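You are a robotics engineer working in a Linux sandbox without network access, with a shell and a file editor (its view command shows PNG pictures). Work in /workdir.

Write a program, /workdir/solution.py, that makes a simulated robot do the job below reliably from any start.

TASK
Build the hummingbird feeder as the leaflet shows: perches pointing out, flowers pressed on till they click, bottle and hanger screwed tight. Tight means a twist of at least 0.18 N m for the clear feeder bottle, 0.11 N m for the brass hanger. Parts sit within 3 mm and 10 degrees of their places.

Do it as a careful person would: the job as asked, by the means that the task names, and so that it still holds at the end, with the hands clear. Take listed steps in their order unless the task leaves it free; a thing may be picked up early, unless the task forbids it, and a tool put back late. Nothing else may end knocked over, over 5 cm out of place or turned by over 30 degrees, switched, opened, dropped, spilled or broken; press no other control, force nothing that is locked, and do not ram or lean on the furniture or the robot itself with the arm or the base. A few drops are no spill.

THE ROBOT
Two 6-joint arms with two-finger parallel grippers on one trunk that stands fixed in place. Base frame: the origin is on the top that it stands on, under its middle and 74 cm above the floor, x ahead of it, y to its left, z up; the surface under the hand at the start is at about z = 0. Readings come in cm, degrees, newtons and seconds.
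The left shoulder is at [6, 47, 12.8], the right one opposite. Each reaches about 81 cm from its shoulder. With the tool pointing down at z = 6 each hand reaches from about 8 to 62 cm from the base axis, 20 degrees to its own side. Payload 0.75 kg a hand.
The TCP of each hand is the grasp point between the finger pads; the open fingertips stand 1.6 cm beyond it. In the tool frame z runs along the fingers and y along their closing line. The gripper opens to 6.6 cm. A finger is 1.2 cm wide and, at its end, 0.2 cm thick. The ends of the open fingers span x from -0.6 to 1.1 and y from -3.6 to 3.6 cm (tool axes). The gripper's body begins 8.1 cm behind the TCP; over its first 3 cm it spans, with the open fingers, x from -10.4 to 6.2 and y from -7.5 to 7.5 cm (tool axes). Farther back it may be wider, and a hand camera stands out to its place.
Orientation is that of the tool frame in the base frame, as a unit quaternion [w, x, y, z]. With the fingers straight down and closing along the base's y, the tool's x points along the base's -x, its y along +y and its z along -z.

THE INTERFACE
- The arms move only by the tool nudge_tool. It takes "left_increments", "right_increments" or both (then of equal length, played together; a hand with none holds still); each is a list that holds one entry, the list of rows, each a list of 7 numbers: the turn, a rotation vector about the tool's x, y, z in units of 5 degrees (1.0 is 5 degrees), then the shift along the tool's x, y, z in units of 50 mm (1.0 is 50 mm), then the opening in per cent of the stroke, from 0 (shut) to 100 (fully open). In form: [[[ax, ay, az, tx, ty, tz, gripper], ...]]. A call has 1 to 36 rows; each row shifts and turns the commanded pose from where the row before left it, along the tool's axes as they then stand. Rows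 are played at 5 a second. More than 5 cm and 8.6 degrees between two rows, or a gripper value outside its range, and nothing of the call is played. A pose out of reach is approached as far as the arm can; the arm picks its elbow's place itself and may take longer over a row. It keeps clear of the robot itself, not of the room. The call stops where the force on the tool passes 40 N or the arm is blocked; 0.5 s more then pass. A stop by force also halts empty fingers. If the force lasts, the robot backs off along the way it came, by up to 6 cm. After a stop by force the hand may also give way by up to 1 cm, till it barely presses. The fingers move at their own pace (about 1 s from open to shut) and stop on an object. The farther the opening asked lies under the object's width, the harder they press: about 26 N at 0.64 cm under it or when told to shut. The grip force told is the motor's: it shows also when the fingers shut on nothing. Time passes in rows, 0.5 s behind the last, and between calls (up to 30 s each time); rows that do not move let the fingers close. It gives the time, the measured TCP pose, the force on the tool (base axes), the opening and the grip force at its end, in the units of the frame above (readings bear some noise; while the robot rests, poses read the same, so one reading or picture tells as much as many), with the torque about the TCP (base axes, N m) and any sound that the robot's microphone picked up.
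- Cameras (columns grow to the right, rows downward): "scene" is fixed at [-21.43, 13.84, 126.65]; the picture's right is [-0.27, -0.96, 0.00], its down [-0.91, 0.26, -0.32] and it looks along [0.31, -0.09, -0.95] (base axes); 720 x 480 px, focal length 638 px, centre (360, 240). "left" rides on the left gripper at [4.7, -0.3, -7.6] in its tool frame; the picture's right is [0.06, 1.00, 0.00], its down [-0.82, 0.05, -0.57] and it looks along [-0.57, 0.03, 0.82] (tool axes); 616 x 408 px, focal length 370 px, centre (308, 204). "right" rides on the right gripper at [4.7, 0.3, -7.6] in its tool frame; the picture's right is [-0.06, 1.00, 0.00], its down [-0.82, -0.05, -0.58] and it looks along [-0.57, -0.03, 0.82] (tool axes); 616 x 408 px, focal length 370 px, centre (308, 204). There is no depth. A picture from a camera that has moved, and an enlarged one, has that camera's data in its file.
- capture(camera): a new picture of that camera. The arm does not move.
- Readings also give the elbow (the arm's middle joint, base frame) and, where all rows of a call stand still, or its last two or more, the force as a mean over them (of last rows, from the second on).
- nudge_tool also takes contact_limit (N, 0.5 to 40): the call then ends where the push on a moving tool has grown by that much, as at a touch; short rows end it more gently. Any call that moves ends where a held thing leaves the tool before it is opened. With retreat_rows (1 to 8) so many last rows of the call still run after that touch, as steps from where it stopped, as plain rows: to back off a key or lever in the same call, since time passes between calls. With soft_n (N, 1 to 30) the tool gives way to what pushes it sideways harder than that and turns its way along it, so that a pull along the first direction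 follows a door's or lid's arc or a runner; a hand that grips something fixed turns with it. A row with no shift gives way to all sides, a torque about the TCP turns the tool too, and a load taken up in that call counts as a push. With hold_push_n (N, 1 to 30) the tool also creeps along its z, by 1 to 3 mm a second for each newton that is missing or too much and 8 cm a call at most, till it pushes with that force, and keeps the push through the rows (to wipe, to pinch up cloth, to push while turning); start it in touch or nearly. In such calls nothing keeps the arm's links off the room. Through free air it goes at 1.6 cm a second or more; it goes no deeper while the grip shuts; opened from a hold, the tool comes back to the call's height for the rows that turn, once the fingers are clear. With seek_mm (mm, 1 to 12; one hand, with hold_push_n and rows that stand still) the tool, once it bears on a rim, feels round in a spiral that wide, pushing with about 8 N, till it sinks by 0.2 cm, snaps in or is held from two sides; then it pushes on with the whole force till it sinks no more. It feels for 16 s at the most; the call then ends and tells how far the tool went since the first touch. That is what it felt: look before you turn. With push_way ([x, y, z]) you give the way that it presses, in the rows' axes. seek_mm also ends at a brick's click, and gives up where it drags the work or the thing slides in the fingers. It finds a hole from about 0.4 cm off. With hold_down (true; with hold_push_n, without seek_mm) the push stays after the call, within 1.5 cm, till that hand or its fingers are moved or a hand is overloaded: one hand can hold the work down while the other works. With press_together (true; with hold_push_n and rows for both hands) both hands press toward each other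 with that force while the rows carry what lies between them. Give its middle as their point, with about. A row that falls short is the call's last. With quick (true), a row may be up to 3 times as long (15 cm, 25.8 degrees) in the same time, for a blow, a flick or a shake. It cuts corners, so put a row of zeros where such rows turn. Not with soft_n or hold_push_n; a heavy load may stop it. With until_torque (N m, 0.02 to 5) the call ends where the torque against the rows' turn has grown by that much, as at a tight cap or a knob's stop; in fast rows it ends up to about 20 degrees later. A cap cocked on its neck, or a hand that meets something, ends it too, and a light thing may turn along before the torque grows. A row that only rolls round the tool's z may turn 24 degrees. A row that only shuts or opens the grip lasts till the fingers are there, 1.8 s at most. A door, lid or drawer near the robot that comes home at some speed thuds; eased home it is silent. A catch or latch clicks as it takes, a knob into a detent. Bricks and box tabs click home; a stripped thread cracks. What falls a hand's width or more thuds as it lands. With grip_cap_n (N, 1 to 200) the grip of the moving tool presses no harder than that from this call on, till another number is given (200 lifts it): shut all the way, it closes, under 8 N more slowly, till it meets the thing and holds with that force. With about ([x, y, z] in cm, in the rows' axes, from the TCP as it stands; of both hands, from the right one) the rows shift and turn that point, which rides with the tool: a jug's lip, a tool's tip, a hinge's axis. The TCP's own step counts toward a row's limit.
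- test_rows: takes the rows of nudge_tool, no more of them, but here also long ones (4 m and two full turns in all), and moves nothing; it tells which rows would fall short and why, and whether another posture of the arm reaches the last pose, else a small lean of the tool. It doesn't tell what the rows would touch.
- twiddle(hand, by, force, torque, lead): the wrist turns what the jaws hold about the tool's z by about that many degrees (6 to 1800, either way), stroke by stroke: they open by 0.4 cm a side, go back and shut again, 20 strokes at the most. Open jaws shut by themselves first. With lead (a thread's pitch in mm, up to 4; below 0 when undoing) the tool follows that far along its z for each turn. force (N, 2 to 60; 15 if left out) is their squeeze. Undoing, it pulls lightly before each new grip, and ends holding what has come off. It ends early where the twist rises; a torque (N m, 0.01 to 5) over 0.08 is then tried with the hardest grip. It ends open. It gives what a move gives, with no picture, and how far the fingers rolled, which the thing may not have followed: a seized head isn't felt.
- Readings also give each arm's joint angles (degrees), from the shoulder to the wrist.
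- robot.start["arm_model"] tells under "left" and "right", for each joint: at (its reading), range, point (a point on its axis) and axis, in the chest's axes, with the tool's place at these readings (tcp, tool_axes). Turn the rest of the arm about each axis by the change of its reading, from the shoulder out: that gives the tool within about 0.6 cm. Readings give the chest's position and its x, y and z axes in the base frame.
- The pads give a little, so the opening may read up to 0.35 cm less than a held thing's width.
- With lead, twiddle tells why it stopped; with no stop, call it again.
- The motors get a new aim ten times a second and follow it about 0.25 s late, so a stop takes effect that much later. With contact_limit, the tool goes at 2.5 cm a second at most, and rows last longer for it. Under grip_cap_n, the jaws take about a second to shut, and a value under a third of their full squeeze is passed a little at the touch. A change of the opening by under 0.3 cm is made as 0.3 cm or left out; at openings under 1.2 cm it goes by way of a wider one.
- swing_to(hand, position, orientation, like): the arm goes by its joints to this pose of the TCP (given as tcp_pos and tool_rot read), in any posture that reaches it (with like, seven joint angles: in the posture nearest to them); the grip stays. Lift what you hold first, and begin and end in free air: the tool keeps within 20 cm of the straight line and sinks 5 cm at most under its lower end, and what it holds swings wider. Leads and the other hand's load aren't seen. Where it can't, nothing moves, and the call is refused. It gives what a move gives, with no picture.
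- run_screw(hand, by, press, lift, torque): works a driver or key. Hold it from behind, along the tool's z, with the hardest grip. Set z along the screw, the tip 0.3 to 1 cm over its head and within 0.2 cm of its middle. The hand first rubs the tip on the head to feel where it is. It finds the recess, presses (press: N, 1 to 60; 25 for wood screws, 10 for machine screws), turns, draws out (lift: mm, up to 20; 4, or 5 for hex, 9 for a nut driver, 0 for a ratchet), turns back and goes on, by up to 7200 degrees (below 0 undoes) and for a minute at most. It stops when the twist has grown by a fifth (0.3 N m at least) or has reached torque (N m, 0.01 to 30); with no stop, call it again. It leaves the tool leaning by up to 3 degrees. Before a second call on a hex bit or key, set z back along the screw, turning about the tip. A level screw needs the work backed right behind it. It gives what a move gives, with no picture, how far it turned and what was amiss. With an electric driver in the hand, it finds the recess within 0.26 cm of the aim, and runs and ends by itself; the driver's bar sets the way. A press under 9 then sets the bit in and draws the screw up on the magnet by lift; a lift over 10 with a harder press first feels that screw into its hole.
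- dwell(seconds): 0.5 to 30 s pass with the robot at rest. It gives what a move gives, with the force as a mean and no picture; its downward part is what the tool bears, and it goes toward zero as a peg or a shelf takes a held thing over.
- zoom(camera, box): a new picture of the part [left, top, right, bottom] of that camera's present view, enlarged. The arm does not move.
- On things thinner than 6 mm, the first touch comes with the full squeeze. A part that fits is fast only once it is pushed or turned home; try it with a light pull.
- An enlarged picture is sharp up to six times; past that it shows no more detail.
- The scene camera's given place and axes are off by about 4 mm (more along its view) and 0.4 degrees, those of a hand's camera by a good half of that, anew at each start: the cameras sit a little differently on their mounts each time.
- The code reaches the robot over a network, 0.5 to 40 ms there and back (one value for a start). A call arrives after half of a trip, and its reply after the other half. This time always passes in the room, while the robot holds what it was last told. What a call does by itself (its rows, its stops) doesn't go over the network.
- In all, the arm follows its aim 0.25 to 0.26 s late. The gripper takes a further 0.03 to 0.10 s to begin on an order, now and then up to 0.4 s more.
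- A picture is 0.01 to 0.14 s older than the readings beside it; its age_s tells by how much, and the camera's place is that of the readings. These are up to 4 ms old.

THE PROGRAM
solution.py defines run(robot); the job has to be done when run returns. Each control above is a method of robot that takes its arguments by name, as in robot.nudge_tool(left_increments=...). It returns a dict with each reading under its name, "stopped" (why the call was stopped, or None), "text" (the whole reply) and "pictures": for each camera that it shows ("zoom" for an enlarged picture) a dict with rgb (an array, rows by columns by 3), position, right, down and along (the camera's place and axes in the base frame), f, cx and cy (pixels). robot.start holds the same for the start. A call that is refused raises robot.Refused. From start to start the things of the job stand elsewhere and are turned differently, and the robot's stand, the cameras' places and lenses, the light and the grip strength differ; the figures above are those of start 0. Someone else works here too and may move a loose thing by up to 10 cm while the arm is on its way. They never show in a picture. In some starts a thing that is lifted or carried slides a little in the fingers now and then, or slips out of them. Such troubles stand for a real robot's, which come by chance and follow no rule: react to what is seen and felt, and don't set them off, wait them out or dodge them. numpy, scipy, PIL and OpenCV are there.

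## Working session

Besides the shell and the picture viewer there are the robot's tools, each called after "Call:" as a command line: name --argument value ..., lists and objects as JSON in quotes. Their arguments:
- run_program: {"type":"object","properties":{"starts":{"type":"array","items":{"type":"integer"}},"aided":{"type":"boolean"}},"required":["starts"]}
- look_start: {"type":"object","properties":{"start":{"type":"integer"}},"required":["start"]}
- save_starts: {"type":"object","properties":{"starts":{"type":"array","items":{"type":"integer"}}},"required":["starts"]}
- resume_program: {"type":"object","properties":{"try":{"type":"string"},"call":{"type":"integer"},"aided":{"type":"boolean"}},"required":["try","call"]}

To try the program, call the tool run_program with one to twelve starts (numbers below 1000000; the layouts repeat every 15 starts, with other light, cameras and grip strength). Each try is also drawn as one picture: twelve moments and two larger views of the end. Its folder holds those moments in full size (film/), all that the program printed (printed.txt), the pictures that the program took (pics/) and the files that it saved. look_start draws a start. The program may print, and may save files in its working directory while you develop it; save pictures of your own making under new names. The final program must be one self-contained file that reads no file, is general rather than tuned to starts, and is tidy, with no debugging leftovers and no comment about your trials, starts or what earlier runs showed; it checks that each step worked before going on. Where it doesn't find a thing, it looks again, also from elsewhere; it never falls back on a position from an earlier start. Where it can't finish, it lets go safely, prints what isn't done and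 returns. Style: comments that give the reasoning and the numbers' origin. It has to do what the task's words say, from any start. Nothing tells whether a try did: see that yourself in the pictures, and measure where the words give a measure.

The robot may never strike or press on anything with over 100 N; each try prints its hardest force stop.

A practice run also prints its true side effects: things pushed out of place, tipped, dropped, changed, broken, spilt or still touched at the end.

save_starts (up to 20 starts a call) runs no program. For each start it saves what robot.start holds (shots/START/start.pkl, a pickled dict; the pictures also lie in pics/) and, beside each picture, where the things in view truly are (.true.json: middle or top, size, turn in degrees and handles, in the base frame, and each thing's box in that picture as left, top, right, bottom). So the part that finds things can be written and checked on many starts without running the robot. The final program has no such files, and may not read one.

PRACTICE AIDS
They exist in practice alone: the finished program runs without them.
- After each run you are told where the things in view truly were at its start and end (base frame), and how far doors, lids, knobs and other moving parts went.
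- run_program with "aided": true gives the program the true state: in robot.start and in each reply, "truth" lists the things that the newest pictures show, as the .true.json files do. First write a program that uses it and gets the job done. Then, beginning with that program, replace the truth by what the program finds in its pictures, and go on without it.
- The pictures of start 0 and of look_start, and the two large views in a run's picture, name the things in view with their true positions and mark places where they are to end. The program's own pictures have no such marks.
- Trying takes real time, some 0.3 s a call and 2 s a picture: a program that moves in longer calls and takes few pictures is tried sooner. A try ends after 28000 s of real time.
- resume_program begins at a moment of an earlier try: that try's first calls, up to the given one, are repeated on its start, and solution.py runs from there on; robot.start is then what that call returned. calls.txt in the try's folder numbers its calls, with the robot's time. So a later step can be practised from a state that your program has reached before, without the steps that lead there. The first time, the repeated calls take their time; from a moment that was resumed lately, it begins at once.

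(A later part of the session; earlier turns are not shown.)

```bash
cd /workdir; wc -l src/*.py; cat dev/mk.sh
```

```text
   78 src/a_geom.py
  257 src/b_vision.py
   94 src/c_parts.py
  215 src/d_arm.py
   25 src/e_calib.py
  124 src/f_room.py
  141 src/g_find.py
  354 src/h_hands.py
  279 src/i_job.py
 1567 total
#!/bin/sh
# dev build (with tracing): dev/mk.sh [extra.py]; final build: dev/mk.sh final
cd /workdir
if [ "$1" = final ]; then cat src/[a-z]_*.py > solution.py; else cat src/[a-z]_*.py "$@" dev/trace.py > solution.py; fi
python3 -c "import solution"
```

```bash
cd /workdir; cat src/a_geom.py src/b_vision.py
```

```text
from collections import namedtuple
from contextlib import suppress
from itertools import product

import cv2
import numpy as np
from scipy.optimize import least_squares
from scipy.spatial import ConvexHull
from scipy.spatial.transform import Rotation

DEG = np.pi / 180
EX, EY, EZ = np.eye(3)


# ----------------------------------------------------------------------------
# Poses: 4 x 4 matrices, lengths in cm, angles in radians unless marked.
# ----------------------------------------------------------------------------

def rot(vector):
    return cv2.Rodrigues(np.asarray(vector, float))[0]


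def rotvec(matrix):
    return Rotation.from_matrix(matrix).as_rotvec()


def pose(position=(0, 0, 0), axes=None):
    out = np.eye(4)
    out[:3, 3] = position
    if axes is not None:
        out[:3, :3] = axes
    return out


def upright(x, y, z=0.0, yaw=0.0):
    return pose((x, y, z), rot((0, 0, yaw)))


def inv(frame):
    return pose(-frame[:3, :3].T @ frame[:3, 3], frame[:3, :3].T)


def apply(frame, points):
    return np.asarray(points) @ frame[:3, :3].T + frame[:3, 3]


def step(change):
    """The pose for a small change (shift, turn); offset() is its inverse."""
    return pose(change[:3], rot(change[3:]))


def offset(start, end):
    change = inv(start) @ end
    return np.r_[change[:3, 3], rotvec(change[:3, :3])]


def yaw_of(frame):
    return np.arctan2(frame[1, 0], frame[0, 0])


def tilt_of(frame):
    return np.arccos(np.clip(frame[2, 2], -1, 1))


def wrap(angle, period=2 * np.pi):
    return (angle + period / 2) % period - period / 2


def heading(angle):
    return np.array([np.cos(angle), np.sin(angle), 0.0])


def norm(vector):
    return np.linalg.norm(vector, axis=-1)


def skew(v):
    return np.array([[0, -v[2], v[1]], [v[2], 0, -v[0]], [-v[1], v[0], 0]])


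# ----------------------------------------------------------------------------
# Seeing: a part is a set of convex solids whose edges are fitted to a picture.
# ----------------------------------------------------------------------------

NOTHING, RED, GREEN, YELLOW, DARK, WHITE, BRASS, HOLE, CLEAR, WOOD = range(10)


class Solid:
    """The convex hull of some points. With creases, its inner edges count too."""

    def __init__(self, points, colour, creases=False, edges=True):
        self.points, self.colour = np.asarray(points, float), colour
        hull = ConvexHull(self.points)
        _, first, face = np.unique(hull.equations.round(4) + 0.0, axis=0,
                                   return_index=True, return_inverse=True)
        self.planes, face = hull.equations[first], face.ravel()
        self.edges = np.array([
            [*np.delete(corners, k), face[i], face[j]]
            for i, corners in enumerate(hull.simplices) if edges
            for k, j in enumerate(hull.neighbors[i]) if j > i and face[i] != face[j]],
            int).reshape(-1, 4)
        normals = self.planes[self.edges[:, 2:], :3]
        self.sharp = creases & ((normals[:, 0] * normals[:, 1]).sum(1) < 0.5)
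        self.middle = self.points.mean(0)
        self.radius = norm(self.points - self.middle).max()

    def entry(self, eye, rays):
        """At what multiple of each ray from the eye it enters the solid (inf: never)."""
        out = np.full(len(rays), np.inf)
        near = norm(np.cross(rays, self.middle - eye)) < self.radius * norm(rays)
        if near.any():
            slope = rays[near] @ self.planes[:, :3].T
            slope[slope == 0] = 1e-12
            reach = -(self.planes[:, :3] @ eye + self.planes[:, 3]) / slope
            enter = np.where(slope < 0, reach, 0).max(1)
            leave = np.where(slope > 0, reach, np.inf).min(1)
            out[near] = np.where(enter < leave, enter, np.inf)
        return out


def block(xs, ys, zs, frame=np.eye(4)):
    return apply(frame, [(x, y, z) for x in xs for y in ys for z in zs])


def lathe(profile, sides=24, frame=np.eye(4)):
    """The points of a turned shape, from its (radius, height) profile."""
    turn = np.arange(sides) * 2 * np.pi / sides
    return apply(frame, np.vstack([np.c_[r * np.cos(turn), r * np.sin(turn), np.full(sides, z)]
                                   for r, z in profile]))


def cast(bodies, rays):
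    """Depth multiple and colour of what rays from the camera meet first among (solids, pose)."""
    depth, colour = np.full(len(rays), np.inf), np.full(len(rays), NOTHING)
    for solids, frame in bodies:
        eye, local = inv(frame)[:3, 3], rays @ frame[:3, :3]
        for solid in solids:
            entry = solid.entry(eye, local)
            colour[entry < depth] = solid.colour
            depth = np.minimum(depth, entry)
    return depth, colour


def ramp(value, low, high):
    return np.clip((value - low) / (high - low), 0, 1)


def likeness(rgb, colour):
    """How much white-balanced pixels look like a colour, from 0 to 1.

    Ratios are used, so that shade matters little. After balancing, the wooden
    top has green / red = 0.83 and blue / red = 0.45; in deep shade 0.7 and 0.3.
    """
    r, g, b = np.moveaxis(rgb + 2.0, -1, 0)
    top = np.maximum(r, g)
    if colour == RED:  # a sheen makes it pink, but green and blue stay alike
        return ramp((r - g) / (np.abs(g - b) + 0.12 * r + 6), 0.9, 1.7) * ramp(r, 22, 36)
    if colour == GREEN:  # between the fingers it may be all but black
        return np.maximum(ramp(g / r, 0.88, 1.1) * ramp(g / b, 1.25, 1.6), 0.6 * ramp(top, 36, 22))
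    if colour in (YELLOW, BRASS):
        return ramp(b / r, 0.3, 0.12) * ramp(g / r, 0.33, 0.48) * ramp(g / r, 1.1, 1.0) * ramp(r, 45, 75)
    if colour == DARK:
        return ramp(top, 75, 45)
    if colour == WHITE:
        return ramp(b / top, 0.58, 0.72) * ramp(g / r, 0.75, 0.85) * ramp(top, 70, 110)
    return np.ones_like(r)


def told_camera(picture):
    axes = np.column_stack([picture["right"], picture["down"], picture["along"]])
    return pose(picture["position"], Rotation.from_matrix(axes).as_matrix())


class View:
    """A picture from a hand's camera, with its pinhole model and the arm's state."""

    def __init__(self, picture, arm):
        self.rgb = picture["rgb"].astype(np.float32) * np.float32(arm.gain)
        self.height, self.width = self.rgb.shape[:2]
        self.f, self.centre = picture["f"], np.array([picture["cx"], picture["cy"]]) - 0.5
        self.arm, self.likes = arm, {}
        self.joints = arm.inverse(told_camera(picture) @ inv(arm.told_mount))
        self.fingers = (fingers(arm.width), inv(arm.mount))
        self.load = [(MODEL[arm.load.kind], inv(arm.mount) @ arm.load.frame)] if arm.load else []
        self.free = np.ones((self.height, self.width), np.uint8)  # where fingers and load hide nothing
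        for solids, frame in (self.fingers, *self.load):
            for solid in solids:
                corners = np.clip(self.project(apply(frame, solid.points)), -2e4, 2e4)
                cv2.fillConvexPoly(self.free, cv2.convexHull(corners.astype(np.int32)), 0)
        self.free = cv2.erode(self.free, np.ones((15, 15), np.uint8))

    @property
    def camera(self):
        """Where the camera truly was, by the newest calibration."""
        return self.arm.forward(self.joints + self.arm.slip) @ self.arm.mount

    def like(self, colour):
        if colour not in self.likes:
            self.likes[colour] = likeness(cv2.blur(self.rgb, (3, 3)), colour)
        return self.likes[colour]

    def project(self, points):
        return self.centre + self.f * points[..., :2] / np.maximum(points[..., 2:], 1e-3)

    def rays(self, pixels):
        pixels = np.asarray(pixels, float)
        return np.concatenate([(pixels - self.centre) / self.f, np.ones_like(pixels[..., :1])], -1)

    def inside(self, pixels, margin=0):
        return ((pixels >= margin) & (pixels <= [self.width - 1 - margin, self.height - 1 - margin])).all(-1)

    def sample(self, pixels):
        flat = pixels.reshape(len(pixels), -1, 2).astype(np.float32)
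        return cv2.remap(self.rgb, flat[..., 0], flat[..., 1], cv2.INTER_LINEAR,
                         borderMode=cv2.BORDER_REPLICATE).reshape(*pixels.shape[:-1], 3)


class Outline:
    """Points on those edges of a posed part that a view ought to show."""

    def __init__(self, view, solids, frame, others=(), spacing=4.0):
        eye = inv(frame)[:3, 3]
        ends, sides, inner, colour, source = [], [], [], [], []
        for index, solid in enumerate(solids):
            facing = (solid.planes[:, :3] @ eye + solid.planes[:, 3] > 0)[solid.edges[:, 2:]]
            crease = facing.all(1) & solid.sharp
            shown = crease | (facing.sum(1) == 1)
            ends.append(solid.points[solid.edges[shown, :2]])
            inner.append(crease[shown])
            sides.append(np.tile(solid.middle, (shown.sum(), 1)))
            colour.append(np.full(shown.sum(), solid.colour))
            source.append(np.c_[np.full(shown.sum(), index), solid.edges[shown, :2]])
        ends, sides, inner, colour, source = map(np.concatenate, (ends, sides, inner, colour, source))
        seen = apply(frame, ends)
        run = np.diff(view.project(seen), axis=1)[:, 0]
        length = norm(run) * (seen[..., 2].min(1) > 1.0)
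        count = np.minimum(np.ceil(length / spacing), 150).astype(int)
        edge = np.repeat(np.arange(len(ends)), count)
        part = (np.arange(len(edge)) - (np.cumsum(count) - count)[edge] + 0.5) / count[edge]
        points = ends[edge, 0] + part[:, None] * (ends[edge, 1] - ends[edge, 0])
        seen = apply(frame, points)
        pixels = view.project(seen)
        normals = run[edge] @ np.array([[0.0, 1.0], [-1.0, 0.0]]) / length[edge, None]
        normals *= np.sign(((pixels - view.project(apply(frame, sides[edge]))) * normals).sum(1) + 1e-9)[:, None]

        # An edge counts if the rays just beside it get as far as it does, and
        # if it is more than a seam where one solid runs into its neighbour.
        keep = np.flatnonzero(view.inside(pixels, 3))
        bodies = [(solids, frame), *others]
        depth, behind = cast(bodies, view.rays(pixels[keep] + 0.6 * normals[keep]))
        gap = depth - seen[keep, 2]
        differs = np.where(behind == WHITE, YELLOW, behind) != colour[edge[keep]]  # a flower's heart is flush
        good = np.where(inner[edge[keep]], gap > -0.12, gap > np.where(differs, -0.12, 0.25))
        if others:
            for side in (-2.5, 2.5):
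                depth = cast(others, view.rays(pixels[keep] + side * normals[keep]))[0]
                good &= depth > seen[keep, 2]
        keep, edge = keep[good], edge[keep[good]]
        self.points, self.pixels, self.normals = points[keep], pixels[keep], normals[keep]
        self.colour, self.faint = colour[edge], inner[edge] | ~differs[good]
        self.weight = np.minimum(length[edge] / count[edge] / spacing, 1) * np.where(self.faint, 0.35, 1)
        self.source, self.part = source[edge], part[keep]

    def match(self, view, reach):
        """How far along its normal (px) the picture shows each point's edge, and how surely."""
        if not len(self.points):
            return np.zeros(0), np.zeros(0)
        half, pad = int(2 * reach), 5  # in steps of half a pixel
        along = np.arange(-half - pad, half + pad + 1) / 2
        line = self.pixels[:, None] + along[:, None] * self.normals[:, None]
        beside = self.normals[:, None, ::-1] * (1, -1)
        rgb = (view.sample(line - beside) + view.sample(line) + view.sample(line + beside)) / 3
        slope = norm(rgb[:, 2:] - rgb[:, :-2])[:, pad - 2:2 - pad]
        peak = (slope[:, 1:-1] >= slope[:, :-2]) & (slope[:, 1:-1] > slope[:, 2:])
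        before, after = rgb[:, pad - 4:-pad - 4], rgb[:, pad + 4:4 - pad]
        score = np.zeros(peak.shape)
        for colour in np.unique(self.colour):
            rows = self.colour == colour
            within, beyond = likeness(before[rows], colour), likeness(after[rows], colour)
            if colour == HOLE:  # mostly dark, but the table may shine through
                contrast = (after[rows].max(-1) + 5) / (before[rows].max(-1) + 5)
                border = ramp(contrast, 1.15, 1.5) + 0.6 * ramp(contrast, 0.6, 0.4)
            else:
                border = np.where(self.faint[rows, None] | (colour in (CLEAR, WOOD)), beyond, ramp(within - beyond, 0.1, 0.6))
            score[rows] = within * border
        strength = slope[:, 1:-1] / (slope[:, 1:-1] + 6 + 0.04 * (before + after).max(-1))
        score *= peak * strength * view.inside(line[:, pad:-pad], 1)
        best = (score * np.exp(-0.5 * (along[pad:-pad] / (0.8 * reach)) ** 2)).argmax(1)
        rows = np.arange(len(best))
        a, b, c = (slope[rows, best + k] for k in range(3))
        shift = along[pad + best] + 0.25 * np.clip((a - c) / np.minimum(a - 2 * b + c, -1e-6), -1, 1)
        return shift, ramp(score[rows, best], 0.12, 0.45)

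    def jacobian(self, view, frame):
        """Pixels along the normals for a small change of the part's pose, in its own axes."""
        seen = apply(frame, self.points)
        pull = np.c_[self.normals, -(self.normals * seen[:, :2]).sum(1) / seen[:, 2]]
        pull = (pull * view.f / seen[:, 2:]) @ frame[:3, :3]
        return np.c_[pull, np.cross(self.points, pull)]


class Fit:
    """A part's pose in a view: starts at a guess that is good to the given spread.

    The spread is a covariance, or six deviations, in the part's own axes.
    quality is the share of its strong edges that the picture shows in place;
    info is the inverse covariance that the picture alone gives.
    """

    # Neighbouring edge points err together, so each counts as one of 1.5 px.
    NOISE = 1.5

    def __init__(self, view, solids, guess, spread, others=(), reaches=(12, 8, 5, 3, 2.5), start=None):
        spread = np.asarray(spread, float)
        prior = np.linalg.inv(spread if spread.ndim == 2 else np.diag(spread ** 2))
        self.frame = guess if start is None else start
        self.info, self.quality, self.support = np.zeros((6, 6)), 0.0, 0.0
        for reach in reaches:
            outline = Outline(view, solids, self.frame, others, 4.0 if reach < 6 else 6.0)
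            if outline.weight.sum() < 4:
                self.quality = self.support = 0.0
                return
            shift, sure = outline.match(view, reach)
            jacobian, drift = outline.jacobian(view, self.frame), offset(guess, self.frame)
            change = np.zeros(6)
            for scale in np.array([1, 0.6, 0.4, 0.28, 0.22, 0.22]) * reach:
                miss = shift - jacobian @ change
                weight = outline.weight * sure / (1 + (miss / scale) ** 2) ** 2 / self.NOISE ** 2
                self.info = jacobian.T @ (weight[:, None] * jacobian)
                change = np.linalg.solve(self.info + prior, jacobian.T @ (weight * shift) - prior @ drift)
            self.frame = self.frame @ step(change)
        strong = outline.weight * np.where(outline.faint, 0.3, 1)
        self.support = float((strong * sure * (np.abs(shift - jacobian @ change) < 1.2)).sum())
        self.quality = self.support / strong.sum()
        self.covariance = np.linalg.inv(self.info + prior)
```

```bash
cd /workdir; cat src/c_parts.py src/d_arm.py
```

```text
# ----------------------------------------------------------------------------
# The parts. Sizes were measured in enlarged pictures; each origin is on the
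# part's own axis, at its underside.
# ----------------------------------------------------------------------------

FIFTH = 72 * DEG
DECK_Z, NECK_Z = 2.2, 4.0                  # the base's flat top, and its neck's
PEG_R, PEG_Z, TAB_Z = 7.3, 2.2, 0.78       # square pegs, on tabs round the rim
NIPPLE_R, NIPPLE_Z = 4.6, 3.2
STUD_Z, LID_Z = 14.2, 11.1                 # on the bottle
RIDGE_Z = 1.8                              # of the gasket's rest
LEAN = 30 * DEG                            # of the leaflet, an A3 sheet on a stand


def spot(radius, z, frame=np.eye(4), sides=16):
    """A hole, seen as a dark disc on the face that it opens into."""
    return Solid(lathe([(radius, z), (radius, z + 0.01)], sides, frame), HOLE)


def make_base():
    solids = [Solid(lathe([(5.7, 0.05), (6.2, 0.49), (6.2, 1.97), (5.98, DECK_Z)], 72), RED),
              Solid(lathe([(1.11, DECK_Z), (1.11, 3.6), (0.76, NECK_Z)]), RED),
              spot(0.74, NECK_Z, sides=24)]
    for k in range(5):
        ray = upright(0, 0, 0, k * FIFTH)
        nipple = ray @ pose((NIPPLE_R, 0, 0))
        solids += [Solid(block((5.9, 8.28), (-0.88, 0.88), (0.06, TAB_Z - 0.02), ray), RED),
                   Solid(block((PEG_R - 0.35, PEG_R + 0.35), (-0.35, 0.35), (TAB_Z - 0.02, PEG_Z), ray), RED, True),
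                   Solid(lathe([(0.345, DECK_Z), (0.345, 3.0), (0.16, NIPPLE_Z)], 12, nipple), RED),
                   spot(0.148, NIPPLE_Z, nipple, 12)]
    return solids


def make_perch():
    """The stem runs along x, from the square sleeve to the bar."""
    bar = [(0.355 * np.cos(a), end * (1.77 + 0.355 * np.sin(a))) for end in (-1, 1) for a in (0, 0.5, 1, 1.4)]
    return [Solid(block((-0.785, 0.785), (-0.785, 0.785), (0, 1.56)), GREEN, True),
            Solid(block((-0.39, 0.39), (-0.39, 0.39), (1.56, 1.57)), HOLE),
            Solid(block((0.78, 3.12), (-0.335, 0.335), (0.07, 0.54)), GREEN),
            Solid(lathe(bar, 12, pose((3.12, 0, 0.39), rot((np.pi / 2, 0, 0)))), GREEN)]


def make_flower():
    """One petal lies along x."""
    petal = [(0.573 * np.cos(a), 1.45 + 0.23 * np.sin(a)) for a in (-0.9, -0.35, 0.1, 0.5, 1)]
    return [Solid(lathe([(0.95, 0), (0.95, 1.35)]), YELLOW),
            Solid(lathe([(0.6, 1.35), (0.6, 1.53)], 10), WHITE, edges=False), spot(0.143, 1.53, sides=12),
            *(Solid(lathe(petal, 16, pose(0.806 * heading(k * FIFTH))), YELLOW) for k in range(5))]


def make_hanger():
    """The ring stands in the x-z plane."""
    tube = lathe([(0.22, 0)], 6, pose((1.124, 0, 0)))
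    cuts = [apply(pose((0, 0, 2.85), rot((0, k * 30 * DEG, 0))), tube) for k in range(13)]
    return [Solid(lathe([(1.22, 0), (1.22, 1.44), (0.3, 1.8)]), BRASS),
            *(Solid(np.vstack(cuts[k:k + 2]), BRASS) for k in range(12))]


def make_gasket(width=3.8):
    """Between the fingers the ring is squashed along y."""
    sector = [(1.2, 0), (1.9, 0), (1.2, 0.39), (1.9, 0.39)]
    cuts = [np.array([(*(r * heading(k * 15 * DEG))[:2], z) for r, z in sector]) for k in range(25)]
    return [Solid(np.vstack(cuts[k:k + 2]) * (1, width / 3.8, 1), DARK) for k in range(24)]


def make_rest():
    """The gasket lies across this wooden block's ridge, which runs along x."""
    return [Solid(block((-3, 3), (-3, 3), (0, 0.8)), WOOD),
            Solid(block((-2.8, 2.8), (-0.5, 0.5), (0.8, RIDGE_Z)), CLEAR, True)]


def make_bottle():
    return [Solid(lathe([(2.07, 0), (2.07, 1.42)], 32), RED),
            Solid(lathe([(2.07, 1.42), (2.8, 3.2), (2.8, 10.2), (2.5, 10.55)], 48), CLEAR),
            Solid(lathe([(2.5, 10.55), (2.5, 11.04), (2.38, LID_Z)], 48), RED),
            Solid(lathe([(0.39, LID_Z), (0.39, 14.04), (0.23, STUD_Z)], 16), RED)]


def make_cup():
    return [Solid(lathe([(2.44, 0), (2.69, 0.21), (2.69, 2.0)], 48), RED),
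            spot(2.4, 1.995, sides=48), spot(0.45, 2.0, sides=20)]


MODEL = dict(base=make_base(), perch=make_perch(), flower=make_flower(), gasket=make_gasket(),
             bottle=make_bottle(), cup=make_cup(), hanger=make_hanger(), rest=make_rest())


def fingers(width):
    """The fingers in the tool's axes, as far as they hide things from the hand's camera."""
    cuts = [((-0.14, 0.83), (0, 0.25), 1.62), ((-2.6, 2.5), (0.67, 2.33), -5)]
    return [Solid(points * (1, side, 1) + (0, side * width / 2, 0), DARK, edges=False) for side in (-1, 1)
            for points in (np.vstack([block(xs, ys, [z]) for xs, ys, z in cuts]), block((-2, 2), (0.9, 7), (-7, -3.6)))]


# ----------------------------------------------------------------------------
# An arm: its kinematics, and moves that make up for its soft, sticky joints.
# ----------------------------------------------------------------------------

DOWN = np.diag([-1.0, 1.0, -1.0])
STROKE = 6.6
STIFFNESS = np.array([65, 400, 320, 16, 56, 7])     # N m / rad, from pressing on the table
SCATTER = np.array([0.07, 0.14, 0.2, 0.1, 0.15, 0.12]) * DEG  # of a joint that repeats a move


def hand_pose(position, yaw, pitch=0.0):
    """Fingers down, camera looking toward yaw; a pitch leans the hand that way too."""
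    return pose(position, rot((0, 0, yaw)) @ DOWN @ rot((0, pitch, 0)))


def raised(frame, height):
    return pose((0, 0, height)) @ frame


def unit_pose(position, quaternion):
    return pose(position, Rotation.from_quat(np.roll(quaternion, -1)).as_matrix())


class Arm:
    """Poses are true ones: the readings, put right by the calibration (slip, mount)."""

    def __init__(self, robot, side):
        self.robot, self.side = robot, side
        model, chest = robot.start["arm_model"][side], robot.start["chest position"]
        self.shoulder, elbow, wrist = np.array(model["point"])[[1, 3, 5]] + chest
        tcp = np.add(model["tcp"], chest)
        self.upper, self.fore, self.length = norm(np.diff([self.shoulder, elbow, wrist, tcp], axis=0))
        ahead = heading(np.arctan2(*(wrist - self.shoulder)[1::-1])) @ (elbow - self.shoulder)
        self.kink = np.arcsin(ahead / self.upper) - model["at"][1] * DEG
        self.range = np.delete(model["range"], 2, axis=0).T * DEG
        # The camera's place on the tool as the robot states it, to one more digit.
        self.sign = np.sign(self.shoulder[1])
        self.told_mount = pose((4.7, -0.28 * self.sign, -7.585),
                               rot((0, 0, (90 - 3.43 * self.sign) * DEG)) @ rot((-35.1 * DEG, 0, 0)))
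        self.slip, self.mount, self.gain = np.zeros(6), self.told_mount, np.ones(3)

        # A joint stops short of its command by a sag plus a friction band on the
        # side it came from. Both start at typical values and are learnt (Kalman).
        self.lag = np.array([[0, -0.75, 0, 0, 0, 0], [0.12, 0.7, 0.38, 0.17, 0.2, 0.2]]).T * DEG
        self.lag_spread = np.tile(np.diag([0.5, 0.08]) ** 2 * DEG ** 2, (6, 1, 1))
        self.way, self.opening, self.push = np.zeros(6), STROKE, 0.0
        self.load = self.taken = None  # the held part, and its pose in the tool when it was taken
        self.clicked = False
        self.read(robot.start)
        self.aim, self.goal = self.forward(self.joints + self.lag[:, 0]), self.hand

    def links(self, joints):
        """The elbow's place and the tool's pose."""
        waist, upper, fore = rot((0, 0, -joints[0])), joints[1] + self.kink, joints[1] + joints[2]
        elbow = self.shoulder + self.upper * waist @ (np.sin(upper), 0, np.cos(upper))
        forearm = waist @ rot((0, fore, 0))
        axes = forearm @ rot((0, 0, -joints[3])) @ rot((0, joints[4], 0)) @ rot((0, 0, -joints[5]))
        return elbow, pose(elbow + self.fore * forearm[:, 2] + self.length * axes[:, 2], axes)

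    def forward(self, joints):
        return self.links(joints)[1]

    def inverse(self, tool):
        """The joints for a pose, elbow up; past its reach the arm comes out straight."""
        span = tool[:3, 3] - self.length * tool[:3, 2] - self.shoulder
        bearing, slope = np.arctan2(span[1], span[0]), np.arctan2(norm(span[:2]), span[2])
        upper, fore = (np.arccos(np.clip((span @ span + a * a - b * b) / (2 * a * norm(span)), -1, 1))
                       for a, b in ((self.upper, self.fore), (self.fore, self.upper)))
        wrist = (rot((0, 0, bearing)) @ rot((0, slope + fore, 0))).T @ tool[:3, :3]
        return np.array([-bearing, slope - upper - self.kink, upper + fore + self.kink,
                         -np.arctan2(wrist[1, 2], wrist[0, 2]), np.arccos(np.clip(wrist[2, 2], -1, 1)),
                         -np.arctan2(wrist[2, 1], -wrist[2, 0])])

    def read(self, reply):
        self.reply, key = reply, self.side + "_"
        self.joints = self.inverse(unit_pose(reply[key + "tcp_pos"], reply[key + "tool_rot"]))
        self.width = reply[key + "gripper_width"]
        self.clicked |= "snap" in reply["text"]

    @property
    def hand(self):
        return self.forward(self.joints + self.slip)

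    def look(self):
        view = View(self.robot.capture(camera=self.side)["pictures"][self.side], self)
        self.joints = view.joints
        return view

    def split(self, tool):
        """Position, lean and yaw; the yaw is unwound so that the wrist's roll stays in range."""
        axis = np.cross(-EZ, tool[:3, 2])
        lean = axis / max(norm(axis), 1e-9) * np.arccos(np.clip(-tool[2, 2], -1, 1))
        joints = self.inverse(tool)
        yaw, near = yaw_of(rot(-lean) @ tool[:3, :3] @ DOWN), joints[5] - joints[0]
        return np.r_[tool[:3, 3], lean[:2], near + wrap(yaw - near)]

    def path(self, stops, pace):
        """Poses along straight lines through the stops, at most pace cm or 2 * pace degrees apart."""
        marks = np.array([self.split(stop) for stop in stops])
        legs = np.diff(marks, axis=0)
        cost = np.maximum(norm(legs[:, :3]), (norm(legs[:, 3:5]) + np.abs(legs[:, 5])) / DEG / 2) / pace
        ends = np.r_[0, np.cumsum(cost + 1e-9)]
        # The first and last rows are short, so that the soft joints don't swing.
        rows = int(np.ceil(ends[-1] + 1.3))
        size = np.minimum(np.minimum(np.arange(1, rows + 1) / 2, np.arange(rows, 0, -1) / 2.5), 1)
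        along = np.cumsum(size) / size.sum() * ends[-1]
        return [pose(mark[:3], rot((*mark[3:5], 0)) @ rot((0, 0, mark[5])) @ DOWN)
                for mark in np.column_stack([np.interp(along, ends, column) for column in marks.T])]

    def play(self, aims, **options):
        """Commands these poses of the reading, a row each. False if the robot ended it early."""
        rows, before = [], self.aim
        for aim in aims:
            change = offset(before, aim)
            limit = 23.5 if norm(change[:5]) < 1e-7 else 8.5  # a pure roll may be longer
            parts = int(max(norm(change[:3]) / 4.9, norm(change[3:]) / (limit * DEG))) + 1
            for k in range(parts):
                shift = rot(change[3:] * k / parts).T @ change[:3]
                rows.append([*(change[3:] / parts / (5 * DEG)).tolist(), *(shift / parts / 5).tolist(),
                             100 * self.opening / STROKE])
            before = aim
        self.aim = before
        for first in range(0, len(rows), 36):
            self.read(self.robot.nudge_tool(**{self.side + "_increments": [rows[first:first + 36]]}, **options))
            if self.reply["stopped"] or "out of reach" in self.reply["text"]:
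                self.anchor()
                return False
        return True

    def anchor(self):
        """After a stop the robot's command starts anew from about where the tool is."""
        self.aim, self.goal, self.way, self.push = self.forward(self.joints), self.hand, np.zeros(6), 0.0
        self.lag_spread[:, 0, 0] += (0.4 * DEG) ** 2

    def yielding(self, joints):
        """How far the joints' springs give for each newton that the tool pushes down."""
        height = self.forward(joints)[2, 3]
        lever = np.array([self.forward(joints + 1e-4 * axis)[2, 3] - height for axis in np.eye(6)]) / 1e-4
        return -lever / 100 / STIFFNESS

    def go(self, *stops, pace=3.5, **options):
        """Moves through free air, and learns from where the joints come to rest."""
        start = at = self.joints
        command, aims, travel = self.inverse(self.aim), [], np.zeros(6)
        for tool in self.path([self.hand, *stops], pace):
            wanted = self.inverse(tool) - self.slip
            # Turning a joint round costs more accuracy than a tiny step gains.
            moves = ((wanted - at) * self.way > 0) | (np.abs(wanted - at) > 0.25 * self.lag[:, 1])
            way = np.where(moves, np.sign(wanted - at), self.way)
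            travel = np.where(way == self.way, travel, 0) + moves * np.abs(wanted - at)
            at, self.way = np.where(moves, wanted, at), way
            command = np.where(moves, at + self.lag[:, 0] + way * self.lag[:, 1], command)
            aims.append(self.forward(command))
        self.goal, self.push = stops[-1], 0.0
        if not self.play(aims, **options):
            return False
        self.lag_spread[:, 0, 0] += (0.03 * DEG) ** 2 + (0.006 * norm((at - start)[:3])) ** 2
        for j in np.flatnonzero(travel > 0.2 * self.lag[:, 1]):
            seen, spread = np.array([1, self.way[j]]), self.lag_spread[j]
            gain = spread @ seen / (seen @ spread @ seen + SCATTER[j] ** 2)
            self.lag[j] += gain * (command[j] - self.joints[j] - seen @ self.lag[j])
            spread -= np.outer(gain, seen @ spread)
        return True

    def lean(self, push, *stops, pace=0.3, **options):
        """A move in touch: on from the last goal through the stops, then a straight push (N).

        The joints keep their present friction allowance, so that no jolt arises.
        """
        give = self.yielding(self.joints)
        lead = self.inverse(self.aim) - self.inverse(self.goal) - self.push * give
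        joints = [self.inverse(tool) for tool in self.path([self.goal, *stops], pace)] if stops else []
        forces = [self.push] * len(joints)
        if push != self.push or not stops:
            forces += [*np.linspace(self.push, push, int(abs(push - self.push) / 4) + 2)[1:], push, push]
        self.goal, self.push = (self.goal, *stops)[-1], push
        joints += [self.inverse(self.goal)] * (len(forces) - len(joints))
        return self.play([self.forward(q + lead + force * give) for q, force in zip(joints, forces)], **options)

    def approach(self, target, tolerance=0.07, tries=4):
        """Comes down on a pose with a run-up in every joint, so that friction acts one way.

        What it misses by (cm, the height counted half) corrects the next try.
        """
        wanted = self.inverse(target) - self.slip
        run = self.inverse(raised(target, 1)) - self.slip - wanted
        way = np.where(np.abs(run) < 0.15 * DEG, 1, -np.sign(run))
        run = -way * np.maximum(np.abs(run), 2 * self.lag[:, 1] + 0.1 * DEG)
        for attempt in range(tries):
            command = wanted + self.lag[:, 0] + way * self.lag[:, 1]
            self.goal, self.way, self.push = target, way, 0.0
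            if not self.play([self.forward(command + share * run) for share in (1.6, 1.6, 1, 0.5, 0.15, 0)]):
                return False
            self.lag[:, 0] += (wanted - self.joints) * (0.9 if attempt == 0 else 0.6)
            if norm((self.hand[:3, 3] - target[:3, 3]) * (1, 1, 0.5)) < tolerance:
                break
        return True

    def roll(self, angle, pace=20 * DEG, **options):
        """Turns the last joint alone; a positive angle tightens a right-hand thread."""
        rows = int(np.ceil(abs(angle) / pace))
        self.goal = self.goal @ upright(0, 0, 0, angle)
        return self.play([self.aim @ upright(0, 0, 0, angle * (k + 1) / rows) for k in range(rows)], **options)

    def relax(self):
        """Stops pushing, and stays where the hand is."""
        start, end = self.inverse(self.aim), self.joints + self.lag[:, 0]
        self.goal, self.way, self.push = self.hand, np.zeros(6), 0.0
        self.play([self.forward(start + share * (end - start)) for share in (0.5, 1)])

    def grip(self, opening):
        self.opening = opening
        self.play([self.aim])
```

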